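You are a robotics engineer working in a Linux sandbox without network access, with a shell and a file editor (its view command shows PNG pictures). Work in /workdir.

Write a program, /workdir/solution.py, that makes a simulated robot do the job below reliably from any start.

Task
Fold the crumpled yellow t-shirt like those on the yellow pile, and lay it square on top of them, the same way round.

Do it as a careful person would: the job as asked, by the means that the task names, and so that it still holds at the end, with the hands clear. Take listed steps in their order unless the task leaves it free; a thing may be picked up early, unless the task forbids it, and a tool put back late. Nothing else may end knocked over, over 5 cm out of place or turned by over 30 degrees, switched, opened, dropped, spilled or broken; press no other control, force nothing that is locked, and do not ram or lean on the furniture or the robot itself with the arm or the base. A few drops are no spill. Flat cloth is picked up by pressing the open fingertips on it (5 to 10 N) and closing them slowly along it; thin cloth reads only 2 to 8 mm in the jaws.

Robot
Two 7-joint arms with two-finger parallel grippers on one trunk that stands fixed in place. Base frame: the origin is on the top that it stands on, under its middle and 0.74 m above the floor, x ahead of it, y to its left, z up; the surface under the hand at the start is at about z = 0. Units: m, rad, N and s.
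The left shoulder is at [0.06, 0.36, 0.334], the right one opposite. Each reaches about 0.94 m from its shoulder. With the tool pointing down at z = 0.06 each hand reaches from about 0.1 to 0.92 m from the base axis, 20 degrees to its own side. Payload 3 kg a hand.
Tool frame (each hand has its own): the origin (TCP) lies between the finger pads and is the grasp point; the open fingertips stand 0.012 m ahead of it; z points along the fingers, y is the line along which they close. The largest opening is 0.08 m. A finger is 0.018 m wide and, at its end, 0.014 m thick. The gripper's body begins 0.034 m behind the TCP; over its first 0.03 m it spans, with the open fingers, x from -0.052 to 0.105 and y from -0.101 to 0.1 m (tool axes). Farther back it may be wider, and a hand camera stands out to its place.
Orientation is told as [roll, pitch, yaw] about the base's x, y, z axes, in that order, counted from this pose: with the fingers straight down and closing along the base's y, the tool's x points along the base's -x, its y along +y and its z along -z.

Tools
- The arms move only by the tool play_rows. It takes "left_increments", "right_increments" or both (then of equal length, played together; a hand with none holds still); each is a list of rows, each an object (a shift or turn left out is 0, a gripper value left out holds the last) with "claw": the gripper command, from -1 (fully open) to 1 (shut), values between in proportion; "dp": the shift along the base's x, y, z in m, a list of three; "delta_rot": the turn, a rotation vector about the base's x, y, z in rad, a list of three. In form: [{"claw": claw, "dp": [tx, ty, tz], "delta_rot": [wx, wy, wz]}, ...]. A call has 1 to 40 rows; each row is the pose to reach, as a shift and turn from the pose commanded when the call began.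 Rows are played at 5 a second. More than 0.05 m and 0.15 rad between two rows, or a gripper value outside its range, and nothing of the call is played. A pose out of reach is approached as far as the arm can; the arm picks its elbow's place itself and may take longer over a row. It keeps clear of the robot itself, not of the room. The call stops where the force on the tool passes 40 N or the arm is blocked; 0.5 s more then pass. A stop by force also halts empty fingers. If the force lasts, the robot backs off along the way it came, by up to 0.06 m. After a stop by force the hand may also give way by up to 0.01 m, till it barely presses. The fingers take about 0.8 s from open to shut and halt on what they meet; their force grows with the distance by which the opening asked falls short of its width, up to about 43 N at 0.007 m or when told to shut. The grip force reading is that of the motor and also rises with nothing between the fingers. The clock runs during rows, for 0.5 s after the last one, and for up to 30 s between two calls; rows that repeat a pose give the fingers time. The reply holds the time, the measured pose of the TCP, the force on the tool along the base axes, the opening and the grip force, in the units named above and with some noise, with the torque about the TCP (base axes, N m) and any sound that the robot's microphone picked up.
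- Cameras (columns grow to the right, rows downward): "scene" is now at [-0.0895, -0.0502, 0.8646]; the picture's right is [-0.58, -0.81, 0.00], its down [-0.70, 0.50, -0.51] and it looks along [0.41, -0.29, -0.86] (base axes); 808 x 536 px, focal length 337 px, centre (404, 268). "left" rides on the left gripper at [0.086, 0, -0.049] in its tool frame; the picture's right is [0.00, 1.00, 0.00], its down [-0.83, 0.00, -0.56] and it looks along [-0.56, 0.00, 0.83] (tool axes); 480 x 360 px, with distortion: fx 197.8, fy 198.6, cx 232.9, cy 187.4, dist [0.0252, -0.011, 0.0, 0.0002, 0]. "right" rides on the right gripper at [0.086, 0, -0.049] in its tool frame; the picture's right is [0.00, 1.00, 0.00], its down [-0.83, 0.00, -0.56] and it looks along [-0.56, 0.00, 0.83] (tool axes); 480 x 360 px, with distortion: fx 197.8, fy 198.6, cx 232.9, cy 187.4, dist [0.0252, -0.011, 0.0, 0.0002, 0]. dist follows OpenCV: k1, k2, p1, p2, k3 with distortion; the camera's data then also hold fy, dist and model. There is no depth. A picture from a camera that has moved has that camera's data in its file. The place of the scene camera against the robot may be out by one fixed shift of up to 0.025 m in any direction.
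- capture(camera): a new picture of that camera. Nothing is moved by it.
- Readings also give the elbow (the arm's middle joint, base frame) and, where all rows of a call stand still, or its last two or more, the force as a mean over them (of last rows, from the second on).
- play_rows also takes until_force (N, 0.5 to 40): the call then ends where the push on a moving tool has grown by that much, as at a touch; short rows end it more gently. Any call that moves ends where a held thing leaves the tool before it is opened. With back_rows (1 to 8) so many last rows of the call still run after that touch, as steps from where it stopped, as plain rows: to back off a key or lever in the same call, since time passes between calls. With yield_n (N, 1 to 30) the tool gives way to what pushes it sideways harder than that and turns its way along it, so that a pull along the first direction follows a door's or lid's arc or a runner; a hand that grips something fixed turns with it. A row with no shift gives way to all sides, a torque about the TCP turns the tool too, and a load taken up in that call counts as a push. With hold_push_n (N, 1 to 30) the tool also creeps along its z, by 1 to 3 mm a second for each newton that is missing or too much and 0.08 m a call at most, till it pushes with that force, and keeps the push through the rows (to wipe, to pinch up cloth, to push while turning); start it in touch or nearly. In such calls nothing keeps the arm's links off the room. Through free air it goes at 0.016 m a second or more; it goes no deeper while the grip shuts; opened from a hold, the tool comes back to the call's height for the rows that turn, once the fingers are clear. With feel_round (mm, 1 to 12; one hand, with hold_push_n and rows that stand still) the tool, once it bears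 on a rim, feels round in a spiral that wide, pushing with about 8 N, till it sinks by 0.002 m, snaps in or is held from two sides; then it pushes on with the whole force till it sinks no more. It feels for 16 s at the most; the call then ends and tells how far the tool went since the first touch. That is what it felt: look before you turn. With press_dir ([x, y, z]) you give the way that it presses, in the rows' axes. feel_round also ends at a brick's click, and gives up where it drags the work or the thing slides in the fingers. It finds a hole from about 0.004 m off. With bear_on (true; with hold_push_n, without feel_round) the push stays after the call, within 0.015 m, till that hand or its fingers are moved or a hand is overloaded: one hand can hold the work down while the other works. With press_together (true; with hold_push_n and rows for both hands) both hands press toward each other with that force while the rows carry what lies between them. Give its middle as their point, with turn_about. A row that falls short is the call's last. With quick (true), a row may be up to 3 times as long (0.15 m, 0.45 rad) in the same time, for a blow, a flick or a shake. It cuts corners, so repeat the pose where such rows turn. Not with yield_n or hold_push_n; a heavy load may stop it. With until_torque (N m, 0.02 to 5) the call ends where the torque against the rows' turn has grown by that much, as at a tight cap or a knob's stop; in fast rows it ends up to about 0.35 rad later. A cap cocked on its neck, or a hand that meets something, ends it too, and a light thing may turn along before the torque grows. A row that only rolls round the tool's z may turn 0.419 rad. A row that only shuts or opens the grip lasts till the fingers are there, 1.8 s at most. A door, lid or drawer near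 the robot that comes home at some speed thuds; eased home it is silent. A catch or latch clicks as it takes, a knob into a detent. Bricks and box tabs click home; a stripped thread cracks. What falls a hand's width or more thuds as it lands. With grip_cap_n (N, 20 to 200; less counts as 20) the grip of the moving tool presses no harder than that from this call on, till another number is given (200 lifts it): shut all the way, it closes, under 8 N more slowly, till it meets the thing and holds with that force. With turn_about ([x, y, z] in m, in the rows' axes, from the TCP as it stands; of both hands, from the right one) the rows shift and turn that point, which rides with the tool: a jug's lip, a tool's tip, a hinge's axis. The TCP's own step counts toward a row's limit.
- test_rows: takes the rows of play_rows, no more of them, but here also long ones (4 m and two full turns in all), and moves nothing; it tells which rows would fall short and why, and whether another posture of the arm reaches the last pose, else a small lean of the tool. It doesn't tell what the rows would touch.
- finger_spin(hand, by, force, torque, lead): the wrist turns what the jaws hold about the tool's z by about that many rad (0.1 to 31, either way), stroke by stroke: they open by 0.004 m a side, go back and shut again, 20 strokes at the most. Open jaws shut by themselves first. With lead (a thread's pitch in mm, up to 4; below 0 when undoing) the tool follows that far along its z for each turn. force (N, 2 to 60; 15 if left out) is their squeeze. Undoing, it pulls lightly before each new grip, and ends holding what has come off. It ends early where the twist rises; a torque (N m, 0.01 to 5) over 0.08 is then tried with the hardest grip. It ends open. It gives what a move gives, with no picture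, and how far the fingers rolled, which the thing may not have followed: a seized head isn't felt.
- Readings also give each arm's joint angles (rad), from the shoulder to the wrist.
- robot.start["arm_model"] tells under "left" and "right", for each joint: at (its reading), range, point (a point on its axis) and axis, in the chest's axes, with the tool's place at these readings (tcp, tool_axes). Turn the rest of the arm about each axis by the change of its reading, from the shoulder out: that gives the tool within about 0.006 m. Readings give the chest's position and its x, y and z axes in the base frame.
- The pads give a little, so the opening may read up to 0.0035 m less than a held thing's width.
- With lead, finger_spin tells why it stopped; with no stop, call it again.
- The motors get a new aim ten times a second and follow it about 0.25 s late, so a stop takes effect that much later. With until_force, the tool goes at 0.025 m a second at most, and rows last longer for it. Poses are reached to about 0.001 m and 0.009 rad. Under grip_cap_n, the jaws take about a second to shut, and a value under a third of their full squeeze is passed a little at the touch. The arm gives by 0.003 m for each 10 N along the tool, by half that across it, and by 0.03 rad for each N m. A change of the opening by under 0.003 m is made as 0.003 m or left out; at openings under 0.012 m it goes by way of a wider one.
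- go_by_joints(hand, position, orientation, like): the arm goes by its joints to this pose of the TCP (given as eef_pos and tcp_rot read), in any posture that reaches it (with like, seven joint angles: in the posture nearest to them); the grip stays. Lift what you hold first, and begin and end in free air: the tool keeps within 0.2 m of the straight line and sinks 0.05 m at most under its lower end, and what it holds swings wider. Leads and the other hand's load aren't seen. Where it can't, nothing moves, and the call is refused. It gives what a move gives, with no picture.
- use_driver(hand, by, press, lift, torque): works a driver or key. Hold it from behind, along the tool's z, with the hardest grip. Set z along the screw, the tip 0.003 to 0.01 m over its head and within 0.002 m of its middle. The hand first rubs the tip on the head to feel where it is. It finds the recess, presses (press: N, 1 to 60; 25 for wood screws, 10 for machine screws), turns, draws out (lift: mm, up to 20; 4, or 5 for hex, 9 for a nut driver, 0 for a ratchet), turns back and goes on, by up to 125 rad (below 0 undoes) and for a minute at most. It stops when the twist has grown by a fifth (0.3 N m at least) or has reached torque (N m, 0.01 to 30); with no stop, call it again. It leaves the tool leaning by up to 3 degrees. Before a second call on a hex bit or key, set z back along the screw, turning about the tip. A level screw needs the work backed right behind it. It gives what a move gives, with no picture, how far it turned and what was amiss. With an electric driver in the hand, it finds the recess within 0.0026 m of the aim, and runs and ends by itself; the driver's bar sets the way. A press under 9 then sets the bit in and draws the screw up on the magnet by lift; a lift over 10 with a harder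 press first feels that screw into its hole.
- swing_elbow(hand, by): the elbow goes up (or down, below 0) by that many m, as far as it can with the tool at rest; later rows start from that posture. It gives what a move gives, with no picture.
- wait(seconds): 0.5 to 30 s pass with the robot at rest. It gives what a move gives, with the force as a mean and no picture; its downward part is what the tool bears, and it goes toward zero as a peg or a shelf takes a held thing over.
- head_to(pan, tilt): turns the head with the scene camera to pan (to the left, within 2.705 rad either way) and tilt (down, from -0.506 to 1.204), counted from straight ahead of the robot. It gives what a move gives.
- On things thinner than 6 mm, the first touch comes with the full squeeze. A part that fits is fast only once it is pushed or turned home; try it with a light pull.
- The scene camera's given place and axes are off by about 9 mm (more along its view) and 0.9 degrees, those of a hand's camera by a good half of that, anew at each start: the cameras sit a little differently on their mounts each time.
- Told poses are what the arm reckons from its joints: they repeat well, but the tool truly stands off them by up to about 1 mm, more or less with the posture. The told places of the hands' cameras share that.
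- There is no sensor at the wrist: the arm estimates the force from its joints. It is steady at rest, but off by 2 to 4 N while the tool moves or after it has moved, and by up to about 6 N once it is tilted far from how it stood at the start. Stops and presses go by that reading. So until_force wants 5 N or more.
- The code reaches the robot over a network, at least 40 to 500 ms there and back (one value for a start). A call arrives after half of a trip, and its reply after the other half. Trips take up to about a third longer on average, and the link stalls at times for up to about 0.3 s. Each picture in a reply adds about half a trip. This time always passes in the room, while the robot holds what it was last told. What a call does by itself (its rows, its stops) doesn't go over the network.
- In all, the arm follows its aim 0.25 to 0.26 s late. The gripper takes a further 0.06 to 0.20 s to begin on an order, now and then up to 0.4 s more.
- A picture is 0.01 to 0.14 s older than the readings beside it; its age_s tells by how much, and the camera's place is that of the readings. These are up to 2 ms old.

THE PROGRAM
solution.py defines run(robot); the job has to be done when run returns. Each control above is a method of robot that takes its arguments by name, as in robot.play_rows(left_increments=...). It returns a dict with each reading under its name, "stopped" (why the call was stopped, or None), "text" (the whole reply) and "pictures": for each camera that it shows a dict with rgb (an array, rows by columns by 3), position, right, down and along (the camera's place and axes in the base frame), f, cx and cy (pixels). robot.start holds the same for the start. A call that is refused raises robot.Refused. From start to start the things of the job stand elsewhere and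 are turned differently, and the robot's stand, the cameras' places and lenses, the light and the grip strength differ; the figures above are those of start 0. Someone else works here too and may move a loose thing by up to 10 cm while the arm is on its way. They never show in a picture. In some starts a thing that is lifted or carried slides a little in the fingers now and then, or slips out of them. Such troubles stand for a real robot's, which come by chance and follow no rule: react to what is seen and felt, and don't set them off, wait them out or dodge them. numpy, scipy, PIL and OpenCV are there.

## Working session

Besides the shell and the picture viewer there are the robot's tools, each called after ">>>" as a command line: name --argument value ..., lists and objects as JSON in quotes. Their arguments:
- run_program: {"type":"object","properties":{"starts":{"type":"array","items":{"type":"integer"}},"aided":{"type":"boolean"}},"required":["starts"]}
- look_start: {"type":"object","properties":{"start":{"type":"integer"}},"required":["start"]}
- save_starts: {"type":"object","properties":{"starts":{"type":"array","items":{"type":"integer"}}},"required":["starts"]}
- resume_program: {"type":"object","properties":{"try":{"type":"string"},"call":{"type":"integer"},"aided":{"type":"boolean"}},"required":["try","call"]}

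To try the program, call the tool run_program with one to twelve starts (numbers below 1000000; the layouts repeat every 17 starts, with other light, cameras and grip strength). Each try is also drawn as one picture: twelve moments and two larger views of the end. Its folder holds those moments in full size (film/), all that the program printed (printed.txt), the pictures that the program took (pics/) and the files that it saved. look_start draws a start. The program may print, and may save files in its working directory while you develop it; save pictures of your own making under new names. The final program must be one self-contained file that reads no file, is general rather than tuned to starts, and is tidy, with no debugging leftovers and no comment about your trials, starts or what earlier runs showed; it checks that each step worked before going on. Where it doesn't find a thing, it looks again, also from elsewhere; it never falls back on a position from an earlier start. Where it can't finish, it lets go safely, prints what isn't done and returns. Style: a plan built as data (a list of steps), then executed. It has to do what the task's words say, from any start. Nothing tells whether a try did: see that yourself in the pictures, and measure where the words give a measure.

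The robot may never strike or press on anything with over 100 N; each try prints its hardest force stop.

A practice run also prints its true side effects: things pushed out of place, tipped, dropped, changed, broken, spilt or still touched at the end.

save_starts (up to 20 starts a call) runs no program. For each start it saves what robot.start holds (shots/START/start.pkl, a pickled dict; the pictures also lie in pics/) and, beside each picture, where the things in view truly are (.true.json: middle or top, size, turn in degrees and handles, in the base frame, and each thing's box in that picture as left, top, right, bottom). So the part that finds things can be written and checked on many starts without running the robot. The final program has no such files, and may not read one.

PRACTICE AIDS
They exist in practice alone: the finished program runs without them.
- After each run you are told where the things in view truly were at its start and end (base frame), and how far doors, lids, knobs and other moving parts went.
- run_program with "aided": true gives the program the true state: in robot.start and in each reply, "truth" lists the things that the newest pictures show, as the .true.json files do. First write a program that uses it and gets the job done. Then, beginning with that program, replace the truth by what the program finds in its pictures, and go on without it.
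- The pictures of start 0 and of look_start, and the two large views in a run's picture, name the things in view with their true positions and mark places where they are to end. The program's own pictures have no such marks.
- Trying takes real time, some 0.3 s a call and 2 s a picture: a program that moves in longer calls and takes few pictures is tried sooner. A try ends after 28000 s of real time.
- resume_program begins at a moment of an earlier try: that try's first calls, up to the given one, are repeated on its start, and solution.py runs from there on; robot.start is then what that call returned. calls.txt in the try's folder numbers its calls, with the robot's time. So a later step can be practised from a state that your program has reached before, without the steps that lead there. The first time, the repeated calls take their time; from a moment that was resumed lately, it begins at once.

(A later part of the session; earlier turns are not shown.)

```bash
cd /workdir && sed -n 430,870p solution.py
```

```text
    grain_b = np.pad(grain_b, edge)
    cover = cv2.blur(weight_a * weight_b, (2 * half + 1, 2 * half + 1))
    for i in range(half, MAP_SHAPE[0] - half, half):
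        for j in range(half, MAP_SHAPE[1] - half, half):
            if cover[i, j] < 0.7:
                continue
            score = cv2.matchTemplate(grain_b[i:i + 2 * edge + 1, j:j + 2 * edge + 1],
                                      grain_a[i - half:i + half + 1, j - half:j + half + 1], cv2.TM_CCOEFF_NORMED)
            r, c = np.unravel_index(score.argmax(), score.shape)
            if score[r, c] < 0.35 or not (0 < r < 2 * reach and 0 < c < 2 * reach):
                continue
            fine = [0.5 * (before - after) / (before - 2 * peak + after - 1e-9)
                    for before, peak, after in (score[r - 1:r + 2, c], score[r, c - 1:c + 2])]
            pairs.append([MAP_XY[i, j], MAP_XY[i, j] + CELL * (np.array([r, c]) + fine - reach)])
    return np.array(pairs).reshape(-1, 2, 2)


def calibrate(shots):
    """Finds the mount errors under which all pictures show the table's grain at the same places."""
    names = ("scene",) + HANDS
    spread = np.array([[0.015] * 3 + [0.012] * 3] + [[0.004] * 3 + [0.007] * 3] * 2)
    mounts = np.zeros((3, 6))

    def views_for(values):
        return [View(name, picture, values[names.index(name)]) for name, picture in shots]

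    def gaps(values, matches):
        views = views_for(values)
        return np.concatenate([views[a].ground(pixels_a, 0.0) - views[b].ground(pixels_b, 0.0)
                               for a, b, pixels_a, pixels_b in matches])

    def misfit(scaled, matches, slack):
        gap = gaps(scaled.reshape(3, 6) * spread, matches) / slack
        return np.concatenate([(gap / np.sqrt(1.0 + (gap ** 2).sum(1, keepdims=True) / 4.0)).ravel(), scaled])

    agreeing = 0
    for reach, slacks in ((30, (0.02, 0.008, 0.003)), (5, (0.0015,))):
        views = views_for(mounts)
        grains = [view.map(0.0).grain() for view in views]
        matches = []
        for b in range(len(views)):
            for a in range(b):
                if views[a].name != "scene" or views[b].name != "scene":
                    pairs = match_grain(grains[a], grains[b], reach)
                    matches.append((a, b, views[a].pixels(pairs[:, 0], 0.0), views[b].pixels(pairs[:, 1], 0.0)))
        for slack in slacks:
            mounts = spread * optimize.least_squares(misfit, (mounts / spread).ravel(), args=(matches, slack),
                                                     max_nfev=15).x.reshape(3, 6)
        agreeing = int((np.linalg.norm(gaps(mounts, matches), axis=1) < 0.003).sum())
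    return dict(zip(names, mounts)), agreeing


# ---------------------------------------------------------------- the shirt's cut

# Points of the flat shirt are (down from the neck line, across from the middle), in m.
HALF_CUT = [(0.014, 0.0), (0.0, 0.049), (0.046, 0.163), (0.099, 0.246), (0.189, 0.197), (0.178, 0.158), (0.430, 0.156)]
CUT = np.array(HALF_CUT + [(down, -side) for down, side in HALF_CUT[:0:-1]])
CUT_LOW, CUT_CELL = np.array([-0.2, -0.45]), 0.001


def cut_distances():
    inside = np.zeros((820, 900), np.uint8)
    cv2.fillPoly(inside, [np.round((CUT - CUT_LOW) / CUT_CELL)[:, ::-1].astype(np.int32)], 1)
    return CUT_CELL * (ndimage.distance_transform_edt(1 - inside) - ndimage.distance_transform_edt(inside))


CUT_DISTANCE = cut_distances()


def outside_cut(points):
    """How far points of the shirt's plane lie outside its outline; below 0 inside."""
    cells = np.moveaxis((points - CUT_LOW) / CUT_CELL, -1, 0)
    return ndimage.map_coordinates(CUT_DISTANCE, cells, order=1, mode="nearest")


def along_outline(polygon, step):
    ends = np.roll(polygon, -1, axis=0)
    return np.vstack([np.linspace(a, b, max(1, round(np.linalg.norm(b - a) / step)), endpoint=False)
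                      for a, b in zip(polygon, ends)])


class Drape:
    """The shirt lying doubled: its crease as (x, y, heading) on the table and as (down, across, heading) in the cut.

    On the table the cloth lies to the left of the crease."""

    def __init__(self, values):
        self.values = np.asarray(values, float)
        self.table_axes, self.cut_axes = (np.array([direction(angle), across(direction(angle))]) for angle in self.values[2::3])

    def in_crease(self, points):
        """Points of the cut as (along the crease, to its left)."""
        return (np.asarray(points) - self.values[3:5]) @ self.cut_axes.T

    def on_table(self, points):
        local = self.in_crease(points)
        return self.values[:2] + np.stack([local[..., 0], np.abs(local[..., 1])], -1) @ self.table_axes

    def in_cut(self, xy, half):
        return self.values[3:5] + ((xy - self.values[:2]) @ self.table_axes.T * [1.0, half]) @ self.cut_axes

    def outside(self, xy):
        within = np.minimum(outside_cut(self.in_cut(xy, 1.0)), outside_cut(self.in_cut(xy, -1.0)))
        return np.maximum(within, (self.values[:2] - xy) @ self.table_axes[1])


def drapes_between(ends, toward):
    """The drapes that a shirt can have which was held by its outline at two points and lies toward a third."""
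    middle, along, span = (ends[0] + ends[1]) / 2, unit(ends[0] - ends[1]), np.linalg.norm(ends[0] - ends[1])
    along = along * np.sign((toward - middle) @ across(along))
    edge = along_outline(CUT, 0.02)
    return [Drape([*middle, heading(along), *((a + b) / 2), heading(a - b) + turn])
            for a in edge[edge[:, 1] >= 0] for b in edge for turn in (0.0, math.pi)
            if -0.005 < np.linalg.norm(a - b) - span < 0.06]


def drape_with(points, xy):
    """The drape whose crease lies clear of the shirt, and which has two points of its cut near two of the table."""
    turn = heading(xy[0] - xy[1]) - heading(points[0] - points[1])
    return Drape([*(xy.mean(0) - 0.35 * direction(turn + math.pi / 2)), turn, *(points.mean(0) - [0.0, 0.35]), 0.0])


def fit_drape(cloth, bare, guesses, flat=False):
    """The drape near one of the guesses that best explains cloth and bare table, and its mean error in m."""
    rim = MAP_XY[cloth & ~shrink(cloth, CELL) & grow(bare, 0.008)]
    known = ((cloth | bare) & grow(cloth, 0.12))[::4, ::4]
    xy, covered = MAP_XY[::4, ::4][known], cloth[::4, ::4][known]

    def changed(drape, by):
        return Drape(drape.values + [*(by[0] * drape.table_axes[1]), *by[1:], *np.zeros(5 - len(by))])

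    def mismatch(drape):
        return np.count_nonzero((drape.outside(xy) < 0) != covered)

    def gaps(by, guess):
        drape = changed(guess, by)
        outside = drape.outside(xy)
        return np.concatenate([drape.outside(rim), np.where((outside < 0) != covered, outside, 0.0)])

    if not guesses or len(rim) < 50:
        return None, math.inf
    scales = np.array([0.01, 0.05, 0.01] + ([] if flat else [0.01, 0.05]))
    best, guess = min(((optimize.least_squares(gaps, 0.0 * scales, args=(guess,), loss="soft_l1", f_scale=0.004,
                                               x_scale=scales, max_nfev=25), guess)
                       for guess in sorted(guesses, key=mismatch)[:8]), key=lambda fit: fit[0].cost)
    return changed(guess, best.x), float(np.abs(best.fun).sum() / len(rim))


# ---------------------------------------------------------------- what the robot sees and knows

FOLDED_LENGTH, FOLDED_WIDTH, FOLDED_HEIGHT = 0.229, 0.189, 0.021
SUN_OFFSET = 0.026              # of the printed sun from a folded shirt's middle, away from the collar
SUN_DIP = 0.008                 # of the sun below the shirt's highest part
ALL_CAMERAS = ("scene",) + HANDS

Sight = namedtuple("Sight", "cloth bare printed")


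class Job:
    """What the robot has found out so far, and its ways of looking."""

    def __init__(self, robot):
        self.robot, self.arms = robot, Arms(robot)
        self.mounts = None
        self.pile = self.pile_home = self.pile_top = self.pile_print = None
        self.sight = self.last_glance = self.drape = self.drape_error = self.frame = None
        self.on_pile = False
        self.openings = self.lays = 0

    @property
    def edge(self):
        return self.arms.table_edge

    @property
    def near(self):
        """The hand on the pile's side."""
        return hand_at(self.pile.centre[1])

    def picture(self, camera):
        return self.robot.capture(camera=camera)["pictures"][camera]

    def view(self, camera):
        return View(camera, self.picture(camera), self.mounts[camera])

    def view_from_above(self, xy):
        hand = hand_at(xy[1])
        self.arms.to({hand: above(xy)}, speed=0.5).rest(0.4).go()
        return self.view(hand)

    def glance(self, camera, z):
        """The cloth, the bare ground and the print that a camera shows beside the pile."""
        view = self.view(camera)
        colours, corners = view.map(z), self.pile.corners(0.016)
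        hidden = np.vstack([corners, view.ground(view.pixels(corners, self.pile_top), z)])
        beside = ~paint(cv2.convexHull(hidden.astype(np.float32))[:, 0])
        return beside & np.array([colours.cloth & grow(colours.yellow, 0.03),
                                  colours.table | colours.floor & (MAP_XY[..., 0] > self.edge - 0.01), colours.sun | colours.sea])

    def look(self, cameras=("scene",), z=0.004):
        """Finds the loose shirt, taking its outline to lie at height z."""
        glances = [self.glance(camera, z) for camera in cameras]
        cloth, bare, printed = np.any(glances, axis=0)
        filled = ndimage.binary_fill_holes(shrink(grow(cloth & ~bare, 0.004), 0.004))
        found = blobs(grow(shrink(filled, CELL), CELL), 0.004)
        require(found, "the shirt isn't in view")
        self.sight = Sight(found[0], bare & ~found[0], printed & shrink(found[0], 0.006))
        self.last_glance = cameras[0], z, glances[0]
        return self.sight

    def confirm_unmoved(self):
        camera, z, (was_cloth, was_bare, _) = self.last_glance
        cloth, bare, _ = self.glance(camera, z)
        changed = (cloth & was_bare | bare & was_cloth) & grow(self.sight.cloth, 0.1)
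        require(area_of(shrink(changed, 0.008)) < 0.0003, "the shirt has been moved")

    def measure(self, toward, z):
        """Finds the rectangle of the partly folded shirt, and how far its outline strays out of it and into it."""
        cloth = self.look(z=z).cloth
        lying = cloth & (MAP_XY[..., 0] < self.edge)
        frame = fit_frame(lying, toward)
        strays = frame.outside(outline_of(lying))
        if area_of(cloth & ~lying) > 0.001 and self.frame.length:
            frame = frame._replace(centre=frame.point((self.frame.length - frame.length) / 2), length=self.frame.length)
        self.frame = frame
        return frame, strays.max(), -strays.min()

    def measure_drape(self, guesses, flat=False):
        cloth, bare, _ = self.look()
        on_table = MAP_XY[..., 0] < self.edge - 0.006
        drape, self.drape_error = fit_drape(cloth & (on_table | grow(cloth & on_table, 0.02)), bare & on_table, guesses, flat)
        self.drape = drape if self.drape_error < 0.016 else None


def above(xy):
    """The pose from which a hand's camera looks straight down on a place."""
    return Pose(xy + 0.10 * OUTWARD, 0.30, 0.0, -0.55 * OUTWARD)


def survey(job):
    arms = job.arms
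    job.robot.head_to(pan=0.0, tilt=1.1)
    arms.to({"left": above(np.array([0.34, 0.42])), "right": above(np.array([0.34, -0.22]))}, speed=0.5,
            opening=dict.fromkeys(HANDS, 0.08)).rest(0.4).go()
    shots = [(hand, job.picture(hand)) for hand in HANDS]
    arms.to({hand: resting(hand) for hand in HANDS}, speed=0.5).rest(0.4).go()
    shots += [(camera, job.picture(camera)) for camera in ALL_CAMERAS]
    job.mounts, agreeing = calibrate(shots)
    require(agreeing >= 10, "the cameras don't agree on the table")
    tables = blobs(shrink(View(*shots[2], job.mounts["scene"]).map(0.0).table, 0.004), 0.05)
    require(tables, "the table isn't in view")
    ahead = np.abs(MAP_XY[0, :, 1]) < 0.15
    arms.table_edge = float(np.median(np.where(tables[0], MAP_XY[..., 0], 0.0).max(0)[ahead])) + 0.004


# ---------------------------------------------------------------- the pile

WORK_ROOM = 0.34                # the folding needs the pile's middle at least this far aside
TWO_HAND_REACH = 0.53           # both hands reach over a pile whose middle is up to this far aside
GOOD_PILE_X = 0.305             # nearer to the robot, the hands are cramped over the pile


def folded_shirt(view, top):
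    """The frame of a flat, folded shirt with its print up, and the print's own direction."""
    colours = view.map(top - SUN_DIP)
    for sun, to_sea in colours.prints():
        frame = Frame(sun - SUN_OFFSET * to_sea, to_sea, FOLDED_LENGTH, FOLDED_WIDTH)
        around = paint(frame.corners(0.05)) & ~paint(frame.corners(0.03))
        if colours.cloth[paint(frame.corners(-0.025))].mean() > 0.93 and colours.cloth[around].mean() < 0.3:
            cloth = blobs(ndimage.binary_fill_holes(colours.cloth & paint(frame.corners(0.04))), 0.0)[0]
            axis = fit_frame(cloth, to_sea).axis
            return frame._replace(centre=sun - SUN_OFFSET * axis, axis=axis), to_sea
    return None, None


def search_folded_shirt(job, top, places):
    for place in places:
        view = job.view_from_above(place)
        frame, to_sea = folded_shirt(view, top)
        if frame:
            return view, frame, to_sea
        job.arms.retire(HANDS)
    raise Setback("no folded shirt is in view")


def round_pile(job):
    return [job.pile.centre + shift for shift in ((0.0, 0.0), (0.03, 0.1), (0.03, -0.1))]


def find_pile(job):
    """Finds the pile, and its height from where two views show its print."""
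    places = [np.array([0.32, y]) for y in (0.45, 0.2, 0.7, -0.45, -0.2, -0.7)]
    first, rough, _ = search_folded_shirt(job, 2 * FOLDED_HEIGHT, places)
    aside = math.copysign(0.1, first.place[1] - rough.centre[1]) if abs(first.place[1] - rough.centre[1]) < 0.12 else 0.0
    second = job.view_from_above(rough.centre - [0.0, aside])
    frames = {count * FOLDED_HEIGHT: [folded_shirt(view, count * FOLDED_HEIGHT)[0] for view in (first, second)]
              for count in range(1, 5)}
    apart = {top: np.linalg.norm(pair[0].centre - pair[1].centre) for top, pair in frames.items() if all(pair)}
    require(apart and min(apart.values()) < 0.008, "the pile's height can't be told")
    job.pile_top = min(apart, key=apart.get)
    job.pile = frames[job.pile_top][1]


def locate_pile(job):
    top = job.pile_top + (LAID_HEIGHT if job.on_pile else 0.0)
    _, frame, to_sea = search_folded_shirt(job, top, round_pile(job))
    job.pile = frame
    if not job.on_pile:
        job.pile_print = to_sea


def push_pile(job, goal):
    """Slides the pile along the table with a fingertip on its lowest shirt, looking at it again after each push."""
    arms, hand = job.arms, job.near
    for _ in range(4):
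        shift = goal - job.pile.centre
        if abs(shift[1]) < 0.022:
            return
        job.pile_home = job.pile.centre if job.pile_home is None else job.pile_home
        way = np.array([0.0, np.sign(shift[1])])
        shift[0] = np.clip(shift[0], -0.5 * abs(shift[1]), 0.5 * abs(shift[1]))
        touch = job.pile.centre - shift / abs(shift[1]) * FOLDED_WIDTH / 2 - 0.01 * way
        start = Pose(touch, 0.0175, -way[1] * math.pi / 2, 0.6 * way)
        arms.to({hand: start.shifted(-0.045 * way, 0.14)}, speed=0.5, opening={hand: 0.0})
        arms.to({hand: start.shifted(-0.04 * way)}, speed=0.15).to({hand: start.shifted(-0.016 * way)}, speed=0.06).go()
        for _ in range(4):
            if not arms.to({hand: start.shifted(shift)}, speed=0.025, least_reach=0.225).play():
                break
        job.pile = job.pile._replace(centre=job.pile.centre + arms.goal[hand].xy - touch)
        arms.by([hand], -0.03 * way, 0.01, speed=0.15).by([hand], z=0.13, opening={hand: 0.08})
        locate_pile(job)
    raise Setback("the pile doesn't go where it is pushed")


def make_room(job):
    if job.openings:
        locate_pile(job)
    x, y = job.pile.centre
    if abs(y) < WORK_ROOM:
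        push_pile(job, np.array([max(x, GOOD_PILE_X), math.copysign(WORK_ROOM + 0.03, y)]))
    job.arms.retire(HANDS)


def fetch_pile(job):
    locate_pile(job)
    x, y = job.pile.centre
    if abs(y) > TWO_HAND_REACH:
        push_pile(job, np.array([max(x, GOOD_PILE_X), math.copysign(TWO_HAND_REACH - 0.03, y)]))
    job.arms.retire(HANDS)


def return_pile(job):
    if job.pile_home is not None:
        locate_pile(job)
        x, y = job.pile_home
        push_pile(job, np.array([np.clip(job.pile.centre[0], x - 0.02, x + 0.02), y]))


# ---------------------------------------------------------------- opening the shirt out

SHOULDERS = np.array([[0.052, 0.135], [0.052, -0.135]])
CUFF_FROM_ARMPIT = 0.11
BASE_CLEARANCE = 0.21           # a hand gets no nearer to the foot of an arm
DRAPE_DEPTH = 0.30              # with its crease this far inside the table's edge, a draped shirt's shoulders lie on the table


def pinch_pose(hand, xy, closing, near_yaw):
    """A pose over a point, with both fingertips equally high and closing along a direction."""
    aside = across(closing) * np.sign(across(closing) @ (SHOULDER[hand][:2] - xy))
    leans = np.outer(np.arange(0.0, 0.66, 0.01), aside)
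    return Pose(xy, 0.10, wrap(heading(closing) - math.pi / 2, near_yaw, math.pi), leans[easiest(hand, np.append(xy, 0.02), leans)])


def pinch(job, poses, gap=0.04, tips_z=0.0005, confirm=True):
    """Presses the open fingertips on the cloth under these poses and shuts them along it."""
    arms = job.arms
    arms.to(poses, speed=0.6, opening=dict.fromkeys(poses, gap))
    if confirm:
        arms.go()
        job.confirm_unmoved()
    low = {hand: with_tips_at(hand, pose, tips_z, gap) for hand, pose in poses.items()}
    arms.to({hand: pose.shifted((0.0, 0.0), 0.025) for hand, pose in low.items()}).rest(0.2)
    arms.to(low, speed=0.045).rest(0.2).play()
    require(arms.shut(list(poses), gap), "the fingers missed the cloth")


def pinch_tip(job, hand, tip, inset, **how):
    axis = tip_axis(job.sight.cloth, tip)
    pinch(job, {hand: pinch_pose(hand, tip - inset * axis, axis, 0.7 * INWARD_YAW[hand])}, **how)


def free_tips(job):
    """The shirt's outline and its bluntness where a hand can get at it."""
    outline, blunt = tips_of(job.sight.cloth & (MAP_XY[..., 0] < job.edge - 0.015))
    from_arms = np.min([np.linalg.norm(outline - SHOULDER[hand][:2], axis=1) for hand in HANDS], axis=0)
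    free = (outline[:, 0] > 0.13) & (from_arms > BASE_CLEARANCE) & (job.pile.outside(outline) > 0.04)
    require(free.any(), "no corner of the shirt is within reach")
    return outline[free], blunt[free]


def take_off_pile(job):
    """Lifts a shirt that lies badly off the pile and puts it down in front of the robot."""
    if not job.on_pile:
        return
    arms, hand = job.arms, job.near
    arms.retire(HANDS)
    over = pinch_pose(hand, job.pile.point(0.03), job.pile.axis, INWARD_YAW[hand]).at(job.pile_top + 0.1)
    arms.to({hand: over}, speed=0.5, opening={hand: 0.05}).to({hand: over.at(job.pile_top + 0.045)}, speed=0.2).rest(0.4).go()
    arms.to({hand: over.at(job.pile_top + 0.012)}, speed=0.05).play(until_force=7)
    require(arms.shut([hand], 0.05), "the fingers missed the cloth")
    put_down(job)
    require(not job.on_pile, "the cloth slipped out of the fingers")


def find_shirt(job):
    """Looks for the loose shirt, moving the hands aside if they may hide it."""
    for aside in (0.15, 0.3):
        try:
            return job.look(("scene",) if job.drape else ALL_CAMERAS, 0.01)
        except Setback:
            job.drape = None
            job.arms.to({hand: resting(hand).shifted((0.05, aside * SIDE[hand])) for hand in HANDS}, speed=0.5).go()
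    return job.look(ALL_CAMERAS, 0.01)


def corner_to_draw(job):
    """A cuff, known by the armpit's notch beside it; else a sharp tip, on another side each time."""
    outline, blunt = free_tips(job)
    if job.openings and blunt.max() > 0.66:
        off_cuff = np.abs(np.linalg.norm(outline - outline[blunt.argmax()], axis=1) - CUFF_FROM_ARMPIT)
        best = (blunt + 3 * off_cuff).argmin()
        if blunt[best] < 0.39:
            return outline[best], 0.01
    bearings = np.arctan2(*(outline - outline.mean(0)).T)
    return outline[(blunt - 0.03 * min(job.openings, 3) * np.cos(2.4 * job.openings + bearings)).argmin()], 0.005


def draw_out(job):
    """Draws the shirt out by a corner, takes the corner farthest from it too, and drapes the shirt between them."""
    arms, near, far = job.arms, job.near, OTHER[job.near]
    tip, inset = corner_to_draw(job)
    job.openings += 1
```

```bash
cd /workdir && sed -n 870,1289p solution.py
```

```text
    job.openings += 1
    job.drape = job.frame = None
    arms.to({near: resting(near).shifted((0.02, 0.15 * SIDE[near]))}, speed=0.6)
    pinch_tip(job, far, tip, inset, gap=0.05, tips_z=0.002)
    job.on_pile = False
    y, yaw = 0.155 * SIDE[near], INWARD_YAW[far]
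    arms.to({far: arms.goal[far].at(0.15)}, speed=0.5).to({far: Pose((0.33, y), 0.56, yaw)}, speed=0.5).rest(0.4)
    arms.to({far: Pose((0.33, y), 0.47, yaw)}, speed=0.3)
    arms.to({far: Pose((job.edge - 0.125, y - 0.52 * SIDE[near]), 0.07, yaw), near: resting(near)}, speed=0.35).go([far])
    arms.retire([near])
    job.look(("scene", near))
    outline, blunt = free_tips(job)
    tip = outline[(np.linalg.norm(outline - arms.aim[far].xy, axis=1) - 0.15 * blunt).argmax()]
    pinch_tip(job, near, tip, 0.004, confirm=False)
    spread(job, np.linalg.norm(arms.aim[near].position - arms.aim[far].position), job.edge - DRAPE_DEPTH)


def open_out(job):
    """Drapes the shirt till both its shoulders lie free, as they do when it has hung by a cuff and a corner of the hem."""
    find_shirt(job)
    for _ in range(3):
        draw_out(job)
        if job.drape_error < 0.009 and free_points(job, SHOULDERS) is not None:
            return
    raise Setback("the shoulders don't come free")


def spread(job, span, crease_x):
    """Hangs the shirt between the hands and draws it in over the table's edge, so that it lies doubled and flat."""
    arms, edge = job.arms, job.edge

    def apart(x, z, lean=0.0):
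        return {hand: Pose((x, SIDE[hand] * span / 2), z, INWARD_YAW[hand], (0.0, SIDE[hand] * lean)) for hand in HANDS}

    arms.to({hand: arms.goal[hand].at(0.10) for hand in HANDS}, speed=0.4).to(apart(edge - 0.08, 0.38), speed=0.4).rest(0.6).go(HANDS)
    arms.to(apart(edge + 0.08, 0.33), speed=0.3).to(apart(edge + 0.08, 0.05), speed=0.3).rest(0.4)
    arms.to(apart(edge - 0.13, 0.035), speed=0.15).to(apart(crease_x, 0.025, 0.3), speed=0.12).rest(0.2).go(HANDS)
    ends = [arms.aim[hand].xy for hand in HANDS]
    arms.rest(0.2, dict.fromkeys(HANDS, 0.04)).to({hand: arms.goal[hand].at(0.10) for hand in HANDS})
    arms.retire(HANDS)
    job.measure_drape(drapes_between(ends, ends[0] + OUTWARD))


def pinch_pair(job, xy):
    """Pinches two points, one with each hand, with the jaws closing across the line between them."""
    xy = xy[np.argsort(-xy[:, 1])]
    along = unit(xy[0] - xy[1])
    pinch(job, {hand: pinch_pose(hand, point, across(along), INWARD_YAW[hand] + heading(along) - math.pi / 2)
                for hand, point in zip(HANDS, xy)})


def free_points(job, points):
    """Where points of the cut lie, if they are on the table with no other part of the shirt on or under them; else None."""
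    drape = job.drape
    if not drape:
        return None
    from_crease, xy = drape.in_crease(points)[:, 1], drape.on_table(points)
    half = np.sign(from_crease[0])
    if (half * from_crease).min() < 0.04 or outside_cut(drape.in_cut(xy, -half)).min() < 0.012 or xy[:, 0].max() > job.edge - 0.015:
        return None
    return xy


def lay_flat(job):
    """Hangs the shirt by its shoulders and lays it down along the table."""
    arms, side = job.arms, SIDE[job.near]
    xy = free_points(job, SHOULDERS)
    require(xy is not None, "the shoulders don't lie free")
    pinch_pair(job, xy)
    half, x = np.linalg.norm(xy[0] - xy[1]) / 2 + 0.003, max(0.325, job.edge - 0.165)
    leans = {job.near: np.array([-0.5, -0.3 * side]), OTHER[job.near]: np.array([0.0, 0.15 * side])}

    def turned(share, x, y, z):
        turn = -1.5 * side * share
        return {hand: Pose((x, y * side) + SIDE[hand] * half * direction(math.pi / 2 + turn), z, INWARD_YAW[hand] + turn,
                           share * leans[hand]) for hand in HANDS}

    job.drape = None
    arms.by(HANDS, z=0.08, speed=0.4).to(turned(0.5, 0.42, 0.0, 0.44), speed=0.4).rest(0.4).go(HANDS)
    arms.to(turned(0.75, 0.39, 0.09, 0.44), speed=0.3).to(turned(1.0, x + 0.01, 0.18, 0.42), speed=0.3).rest(0.6)
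    arms.to(turned(1.0, x, -0.15, 0.09)).to(turned(1.0, x, -0.22, 0.024), speed=0.12).rest(0.2).go(HANDS)
    held = np.array([arms.aim[hand].xy for hand in HANDS])
    arms.rest(0.2, dict.fromkeys(HANDS, 0.04)).by(HANDS, z=0.10).to(turned(0.5, 0.40, -0.1, 0.22), speed=0.5)
    arms.retire(HANDS)
    job.measure_drape([drape_with(SHOULDERS, held[::way]) for way in (1, -1)], flat=True)


def put_down(job):
    """Lets go, first bringing cloth that is held off the table back over it."""
    arms = job.arms
    arms.forget()
    holding = [hand for hand in HANDS if arms.holds(hand)]
    if any(arms.goal[hand].z > 0.035 or arms.goal[hand].xy[0] > job.edge for hand in holding):
        middle = np.mean([arms.goal[hand].xy for hand in holding], axis=0)
        sides = {hand: SIDE[hand] * max(0.1, np.linalg.norm(arms.goal[hand].xy - middle)) for hand in holding}
        idle = {hand: resting(hand).shifted((0.0, 0.25 * SIDE[hand])) for hand in HANDS if hand not in holding}
        arms.by(HANDS, z=0.05, speed=0.15).to(idle, speed=0.5).play()
        arms.to({hand: arms.goal[hand].at(0.42) for hand in holding}).play()
        job.on_pile = job.on_pile and not any(arms.holds(hand) for hand in holding)
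        for inside, z in ((0.1, 0.42), (0.12, 0.25), (0.24, 0.05)):
            arms.to({hand: Pose((job.edge - inside, y), z, INWARD_YAW[hand]) for hand, y in sides.items()}).rest(0.2).play()
        job.drape = job.frame = None
    arms.rest(0.4, dict.fromkeys(HANDS, 0.05)).play()
    arms.to({hand: pose.at(max(pose.z, 0.16)) for hand, pose in arms.goal.items()}).play()
    arms.retire(HANDS)


# ---------------------------------------------------------------- folding

FOLD_LINE = 0.094               # of each side fold from the shirt's middle
CREASE_DEPTH = 0.295            # with the first fold this far inside the table's edge, the other sleeve juts over it
HEM_GRIP, SHOULDER_GRIP = 0.417, 0.038
HALF_WIDTH = 0.158              # of the flat shirt's body
LAID_HEIGHT = 0.014
OVERHANG = 0.045


def fold_line_grips(job):
    """The ends of a side fold's line, at the hem and at the shoulder, and whether it is the outer one."""
    require(job.drape, "the shirt doesn't lie flat")
    lines = [np.array([[HEM_GRIP, side * FOLD_LINE], [SHOULDER_GRIP, side * (FOLD_LINE + 0.008)]]) for side in (1, -1)]
    outer, inner = (free_points(job, line) for line in sorted(lines, key=lambda line: -job.drape.on_table(line)[:, 0].sum()))
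    xy = inner if outer is None else outer
    require(xy is not None, "the shirt doesn't lie open at a fold line")
    down = unit(xy[0] - xy[1])
    xy[0] = edge_near(job.sight.cloth, xy[0], down) - 0.013 * down
    return xy, outer is not None


def first_fold(job):
    """How far the crease is off the fold line, from the hem to the neck, and how much it bows."""
    drape, cloth = job.drape, job.sight.cloth
    out, side = drape.table_axes[1], -np.sign(drape.values[4])
    seam = [edge_near(cloth, drape.on_table(np.array([down, side * HALF_WIDTH])), out) for down in (0.40, 0.31, 0.22)]
    crease = [edge_near(cloth, xy - (HALF_WIDTH + FOLD_LINE) * out, -out) for xy in seam]
    offsets = np.append((np.array(seam) - crease) @ out - HALF_WIDTH, abs(drape.in_crease([SHOULDER_GRIP, 0.0])[1]))
    ends = drape.on_table(np.array([[HEM_GRIP, -side * FOLD_LINE], [SHOULDER_GRIP, -side * FOLD_LINE]]))
    return offsets - FOLD_LINE, np.ptp([edge_near(cloth, xy, -out) @ out for xy in np.linspace(*ends, 9)[1:-1]])


def first_fold_is_good(job):
    if job.drape_error > 0.005 or area_of(job.sight.printed) > 0.0003 or abs(job.drape.cut_axes[0, 0]) < 0.98:
        return False
    offsets, bow = first_fold(job)
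    overhang = outline_of(job.sight.cloth)[:, 0].max() - job.edge
    return np.abs(offsets).max() < 0.0125 and np.ptp(offsets) < 0.016 and bow < 0.012 and overhang > 0.01


def fold_first_side(job):
    """Drapes the shirt by the ends of a side fold's line, turning it over each time, till it lies true and face down.

    Only the outer line leaves the folded side on top."""
    for _ in range(5):
        xy, outer = fold_line_grips(job)
        pinch_pair(job, xy)
        spread(job, np.linalg.norm(xy[0] - xy[1]) + 0.014, max(job.edge - CREASE_DEPTH, 0.167))
        if outer and first_fold_is_good(job):
            return
    raise Setback("the first fold doesn't come out straight")


def fold_second_side(job):
    """Turns the far side over by its hem corner and its sleeve, which juts over the table's edge."""
    arms, cloth, drape = job.arms, job.sight.cloth, job.drape
    out, side = drape.table_axes[1], -np.sign(drape.values[4])
    corner, armpit = drape.on_table(np.array([[0.41, side * 0.136], [0.13, side * 0.136]]))
    to_hem = np.array([0.0, np.sign(corner[1] - armpit[1])])
    hem_hand = hand_at(to_hem[1])
    sleeve_hand = OTHER[hem_hand]
    hem = edge_near(cloth, edge_near(cloth, corner + 0.02 * to_hem, to_hem) + 0.02 * (out - to_hem), out)
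    outline = outline_of(cloth)
    sleeve = np.array([outline[:, 0].max(), outline[outline[:, 0] > outline[:, 0].max() - 0.008, 1].mean()])
    radii = {hand: (point - edge_near(cloth, np.array([drape.values[0], y]), -out)) @ out - FOLDED_WIDTH
             for hand, point, y in ((hem_hand, hem, hem[1]), (sleeve_hand, sleeve, armpit[1]))}
    clip = Pose((job.edge + 0.017, sleeve[1]), 0.007, INWARD_YAW[sleeve_hand], -1.0 * OUTWARD)
    arms.to({sleeve_hand: clip.shifted(0.033 * OUTWARD, 0.113)}, speed=0.5, opening={sleeve_hand: 0.05})
    arms.to({sleeve_hand: clip.shifted(0.028 * OUTWARD, 0.005)}).rest(0.2).to({sleeve_hand: clip}, speed=0.1).rest(0.2).go()
    require(arms.shut([sleeve_hand], 0.0), "the fingers missed the sleeve")
    pinch(job, {hem_hand: pinch_pose(hem_hand, hem - 0.006 * out, out, 0.7 * INWARD_YAW[hem_hand])})
    start = dict(arms.goal)
    for share in np.linspace(0.0, 1.0, 9)[1:]:
        poses = {}
        for hand, point, short in ((hem_hand, hem, 0.008), (sleeve_hand, sleeve, 0.02)):
            hinge = point - radii[hand] * out
            radius = (1 - share) * ((start[hand].xy - hinge) @ out) + share * (radii[hand] - short)
            z = (1 - share) * start[hand].z + share * 0.026 + 0.85 * radius * math.sin(math.pi * share)
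            lean = max(0.0, 1 - 2 * share) * start[hand].lean + max(0.0, 2 * share - 1) * 0.3 * out
            poses[hand] = Pose(hinge + radius * math.cos(math.pi * share) * out, z, start[hand].yaw, lean)
        arms.to(poses, speed=0.12)
    job.drape, job.frame = None, Frame(None, to_hem, None, None)
    arms.rest(0.2).go()
    arms.rest(0.2, dict.fromkeys(HANDS, 0.03))
    arms.to({hand: Pose(pose.xy - 0.02 * out, 0.10, pose.yaw) for hand, pose in arms.goal.items()}, speed=0.2)
    arms.retire(HANDS)


def check_folded(job, length, z):
    require(job.frame, "the shirt has come unfolded")
    frame, jutting, missing = job.measure(job.frame.axis, z)
    require(abs(frame.length - length) < 0.022 and abs(frame.width - FOLDED_WIDTH) < 0.018, "the folded shirt is the wrong size")
    require(jutting < 0.014 and missing < 0.035, "the folded shirt isn't square")


def check_strip(job):
    check_folded(job, 0.425, 0.007)


def check_bundle(job):
    check_folded(job, 0.215, 0.012)


def drag(job, moves):
    """Slides the folded shirt over the table under open fingertips; moves holds each hand's first and last pose."""
    arms = job.arms
    arms.to({hand: first.at(0.09) for hand, (first, _) in moves.items()}, speed=0.5, opening=dict.fromkeys(moves, 0.08))
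    arms.to({hand: first.at(0.035) for hand, (first, _) in moves.items()}, speed=0.2).rest(0.4).go()
    job.confirm_unmoved()
    for hand, (first, _) in moves.items():
        arms.to({hand: first.at(0.008)}, speed=0.05).play(until_force=5)
    turn = max(abs(last.yaw - first.yaw) for first, last in moves.values())
    arms.to({hand: last.at(arms.goal[hand].z) for hand, (_, last) in moves.items()}, speed=0.1, rows=math.ceil(turn / 0.09) + 1)
    arms.rest(0.2).to({hand: last.at(0.12) for hand, (_, last) in moves.items()}, speed=0.3)
    arms.retire(HANDS)


def shift_strip(job):
    """Slides the strip outward and straight where it lies too near the robot or too much askew for a hand to pass along it."""
    for _ in range(4):
        centre, turn = job.frame.centre, wrap(heading(job.frame.axis) - math.pi / 2, 0.0, math.pi)
        goal = np.maximum(centre, [0.29, -math.inf])
        if abs(turn) < 0.08 and goal[0] - centre[0] < 0.02:
            return
        drag(job, {hand: (Pose(centre + 0.125 * SIDE[hand] * across(direction(turn)), 0.0, turn),
                          Pose(goal + 0.125 * SIDE[hand] * across(OUTWARD), 0.0, 0.0)) for hand in HANDS})
        check_strip(job)
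    raise Setback("the strip doesn't slide into place")


def end_of(job):
    """The middle of the folded shirt's forward end, and half its width there."""
    frame, cloth, aside = job.frame, job.sight.cloth, across(job.frame.axis)
    sides = [edge_near(cloth, frame.point(frame.length / 2 - 0.03, way * 0.09), way * aside) for way in (1, -1)]
    middle, half = (sides[0] + sides[1]) / 2, (sides[0] - sides[1]) @ aside / 2
    corners = [edge_near(cloth, middle + way * (half - 0.02) * aside + 0.02 * frame.axis, frame.axis) for way in (1, -1)]
    return middle + frame.axis * np.min((corners - middle) @ frame.axis), half


def fold_hem(job):
    """Lifts the strip by both corners of the hem and rolls it over, low, till they lie on its shoulders."""
    arms, to_hem = job.arms, job.frame.axis
    hem, half = end_of(job)
    out = across(to_hem) * np.sign(across(to_hem)[0])
    outer = hand_at(to_hem[1])

    def in_line(middle, z, half, lean=0.0):
        return {outer: Pose(middle + half * out, z, heading(out), lean * to_hem - 0.6 * out),
                OTHER[outer]: Pose(middle - half * out, z, heading(out), lean * to_hem)}

    hem, over = hem - 0.009 * to_hem, in_line(hem - 0.009 * to_hem, 0.12, half - 0.016)
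    arms.to({outer: over[outer].shifted(0.05 * out + 0.04 * to_hem, 0.02)}, speed=0.5)
    pinch(job, over, tips_z=0.002)
    half, height, top = half - 0.012, job.frame.length / 2 - 0.025, hem - 0.06 * to_hem
    arms.to(in_line(hem + 0.03 * to_hem, 0.12, half), speed=0.15).to(in_line(hem + 0.045 * to_hem, height + 0.025, half), speed=0.15)
    arms.to(in_line(top, height, half), speed=0.15).rest(0.4).go(HANDS)
    cloth = job.look((outer,), 0.005).cloth
    shoulders = np.mean([edge_near(cloth, top - 0.21 * to_hem + way * 0.05 * out, -to_hem, 0.09) for way in (1, -1)], axis=0)
    chest = np.mean([edge_near(cloth, shoulders + 0.07 * to_hem + way * 0.09 * out, way * out) for way in (1, -1)], axis=0)
    goal = chest - 0.031 * to_hem + 0.002 * out
    arms.to(in_line(goal + 0.095 * to_hem, 0.055, half, 0.44), speed=0.12).to(in_line(goal, 0.04, half, 0.5), speed=0.08).rest(0.2)
    arms.rest(0.4, dict.fromkeys(HANDS, 0.03)).by(HANDS, -0.035 * to_hem, speed=0.1).by([outer], 0.04 * out, 0.075, speed=0.3)
    arms.to({outer: Pose((0.45, 0.12 * SIDE[outer]), 0.2, -0.5 * SIDE[outer])}, speed=0.4)
    arms.by([OTHER[outer]], 0.06 * out, 0.1, speed=0.3).retire(HANDS)
    job.frame = Frame(None, -to_hem, None, None)


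# ---------------------------------------------------------------- laying it on the pile

def slide_to_edge(job):
    """Turns and slides the folded shirt till its open end juts straight over the table's edge."""
    for _ in range(4):
        bundle = job.frame
        turn, goal = heading(bundle.axis), np.array([job.edge + OVERHANG - bundle.length / 2, 0.0])
        if abs(turn) < 0.05 and abs(goal[0] - bundle.centre[0]) < 0.008 and abs(bundle.centre[1]) < 0.03:
            return
        hand = "left" if turn < 0 else "right"
        job.frame = bundle._replace(axis=OUTWARD)
        drag(job, {hand: (Pose(bundle.centre, 0.0, turn), Pose(goal, 0.0, 0.0))})
        check_bundle(job)
    raise Setback("the folded shirt doesn't slide into place")


def abreast(middle, axis, z, half, pitch=0.0):
    """Both hands side by side and closing along axis, their wrists leaning apart as far as each arm needs."""
    poses = {}
    for hand in HANDS:
        position = np.append(middle + SIDE[hand] * half * across(axis), z)
        choices = [Pose.of(position, Rotation.from_rotvec([0.0, 0.0, heading(axis)])
                           * Rotation.from_euler("zxy", [INWARD_YAW[hand], -SIDE[hand] * splay, pitch]), INWARD_YAW[hand])
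                   for splay in np.arange(0.3, 0.95, 0.02)]
        poses[hand] = choices[easiest(hand, position, np.array([pose.lean for pose in choices]))]
    return poses


def lay_on_pile(job):
    """Takes the open end by both corners, hangs the fold on the pile's far edge and lays the rest down toward the robot."""
    arms, pile, top = job.arms, job.pile, job.pile_top
    check_bundle(job)
    bundle = job.frame
    end, half = bundle.point(bundle.length / 2), bundle.width / 2 - 0.018
    grip = end - bundle.axis * (end[0] - job.edge - 0.016 - half * abs(bundle.axis[1])) / bundle.axis[0]
    require(0.012 < (end - grip) @ bundle.axis < 0.045, "the folded shirt doesn't jut over the edge as it should")
    hang = (grip - bundle.point(-bundle.length / 2)) @ bundle.axis
    arms.to(abreast(grip + 0.02 * OUTWARD, bundle.axis, 0.14, half + 0.04, 1.0), speed=0.5, opening=dict.fromkeys(HANDS, 0.07))
    arms.to(abreast(grip + 0.045 * OUTWARD, bundle.axis, 0.025, half, 1.0)).rest(0.2)
    arms.to(abreast(grip, bundle.axis, 0.011, half, 1.0), speed=0.1).rest(0.2).go()
    require(arms.shut(HANDS, 0.07), "the fingers missed the folded shirt")
    half, height = half + 0.002, top + hang + 0.035
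    start, finish = pile.point(FOLDED_LENGTH / 2 + 0.011), pile.point(-0.041)
    arms.to(abreast(grip - 0.02 * OUTWARD, bundle.axis, 0.08, half, 0.9), speed=0.15)
    arms.to(abreast(grip - 0.08 * OUTWARD, bundle.axis, height, half, 0.2), speed=0.15).rest(0.2)
    arms.to(abreast(np.array([0.46, 0.4 * start[1]]), pile.axis, height, half), speed=0.2)
    arms.to(abreast(start + 0.005 * pile.axis, pile.axis, height, half), speed=0.2).rest(1.0).go(HANDS)
    job.on_pile, job.frame = True, None
    for middle, z in zip(np.linspace(start, finish, 5), top + np.linspace(hang + 0.008, 0.06, 5)):
        arms.to(abreast(middle, pile.axis, z, half), speed=0.1)
    arms.rest(0.2).play()
    require(all(arms.holds(hand) and arms.goal[hand].z < top + 0.085 for hand in HANDS), "the shirt couldn't be laid down")
    job.lays += 1
    arms.rest(1.0, dict.fromkeys(HANDS, 0.07))
    arms.to({hand: pose.shifted((0.0, 0.05 * SIDE[hand]), 0.03) for hand, pose in arms.goal.items()}, speed=0.15).play()
    arms.by(HANDS, 0.05 * OUTWARD, 0.08, speed=0.3).to({OTHER[job.near]: resting(OTHER[job.near])}, speed=0.5).play()


def smooth_collar(job):
    """Strokes the collar end flat with the open fingertips."""
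    arms, hand, pile = job.arms, job.near, job.pile
    for aside in (0.025, -0.025):
        stroke = Pose(pile.point(-0.015, aside), job.pile_top + 0.036, heading(pile.axis), -0.8 * pile.axis)
        arms.to({hand: stroke.shifted(0.015 * pile.axis, 0.045)}, speed=0.4, opening={hand: 0.08}).to({hand: stroke}, speed=0.15).go()
        arms.by([hand], -0.1 * pile.axis, speed=0.08).play()
        arms.by([hand], z=0.045, speed=0.15)


def check_pile(job):
    """Measures the laid shirt against the pile; the first two lays have to keep a margin to the limits."""
    pile, margin = job.pile, 0.005 if job.lays < 3 else 0.0
    view, laid, to_sea = search_folded_shirt(job, job.pile_top + LAID_HEIGHT, round_pile(job))
    colours = view.map(job.pile_top + 0.006)
    cloth = blobs(ndimage.binary_fill_holes(colours.cloth & paint(pile.corners(0.1))), 0.0)[0]
    outline, sea = outline_of(cloth), blobs(colours.sea & cloth, 0.002)
    offset = np.abs([(laid.centre - pile.point(0.005)) @ way for way in (pile.axis, across(pile.axis))]).max()
    turn = abs(wrap(heading(to_sea) - heading(job.pile_print)))
    require(sea and offset < 0.023 - margin and turn < 0.14 and pile.outside(outline).max() < 0.02 - margin,
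            "the shirt doesn't lie square on the pile")
    fold = [edge_near(sea[0], laid.point(0.09, aside), pile.axis) for aside in (0.05, -0.05)]
    require(np.max((pile.point(FOLDED_LENGTH / 2) - fold) @ pile.axis) < 0.028 - margin, "the fold stops short of the pile's edge")
    beside_collar = outline[np.abs((outline - laid.centre) @ across(pile.axis)) > 0.07]
    require(fit_frame(cloth, pile.axis).outside(beside_collar).max() < 0.015 - margin, "a part of the shirt sticks out")


def clear_hands(job):
    job.arms.retire(HANDS)


# ---------------------------------------------------------------- the plan

# After a setback the plan goes on from one of the step's fallbacks, taking them in turn.
Step = namedtuple("Step", "name action fallbacks")

PLAN = [
    Step("survey the table", survey, [survey]),
    Step("find the pile", find_pile, [find_pile, survey]),
    Step("take a badly laid shirt off the pile", take_off_pile, [take_off_pile, open_out]),
    Step("make room beside the pile", make_room, [make_room, open_out]),
    Step("open the shirt out", open_out, [open_out, take_off_pile]),
    Step("lay it flat", lay_flat, [open_out]),
    Step("fold in the first side", fold_first_side, [open_out, make_room]),
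    Step("fold in the second side", fold_second_side, [open_out]),
    Step("check the side folds", check_strip, [open_out]),
    Step("give the hands room along the strip", shift_strip, [check_strip, open_out]),
    Step("fold the hem up to the shoulders", fold_hem, [check_strip, open_out]),
    Step("check the folded shirt", check_bundle, [take_off_pile]),
    Step("slide it to the table's edge", slide_to_edge, [check_bundle, open_out]),
    Step("bring the pile within reach of both hands", fetch_pile, [fetch_pile]),
    Step("lay the shirt on the pile", lay_on_pile, [check_bundle, take_off_pile]),
    Step("smooth the collar", smooth_collar, [smooth_collar, check_pile]),
    Step("check the pile", check_pile, [smooth_collar, take_off_pile]),
]
WIND_UP = [
    Step("put the pile back in its place", return_pile, [return_pile]),
    Step("clear the hands", clear_hands, [clear_hands]),
]


def execute(job, plan, patience):
    """Runs a plan, bearing with that many setbacks; returns the names of the steps that aren't done."""
    actions, setbacks, index = [step.action for step in plan], Counter(), 0
    troubles = (Setback, job.robot.Refused)
    while index < len(plan):
        step = plan[index]
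        try:
            step.action(job)
            index += 1
        except troubles as trouble:
            print("Couldn't %s: %s" % (step.name, trouble))
            try:
                put_down(job)
            except troubles as trouble:
                print("Couldn't clear the hands: %s" % trouble)
            if sum(setbacks.values()) >= patience:
                break
            index = actions.index(step.fallbacks[setbacks[step.name] % len(step.fallbacks)])
            setbacks[step.name] += 1
    return [step.name for step in plan[index:]]


def run(robot):
    job = Job(robot)
    undone = execute(job, PLAN, patience=22) + execute(job, WIND_UP, patience=3)
    print("Not done: " + "; ".join(undone) if undone else "The shirt lies folded on the pile.")
```

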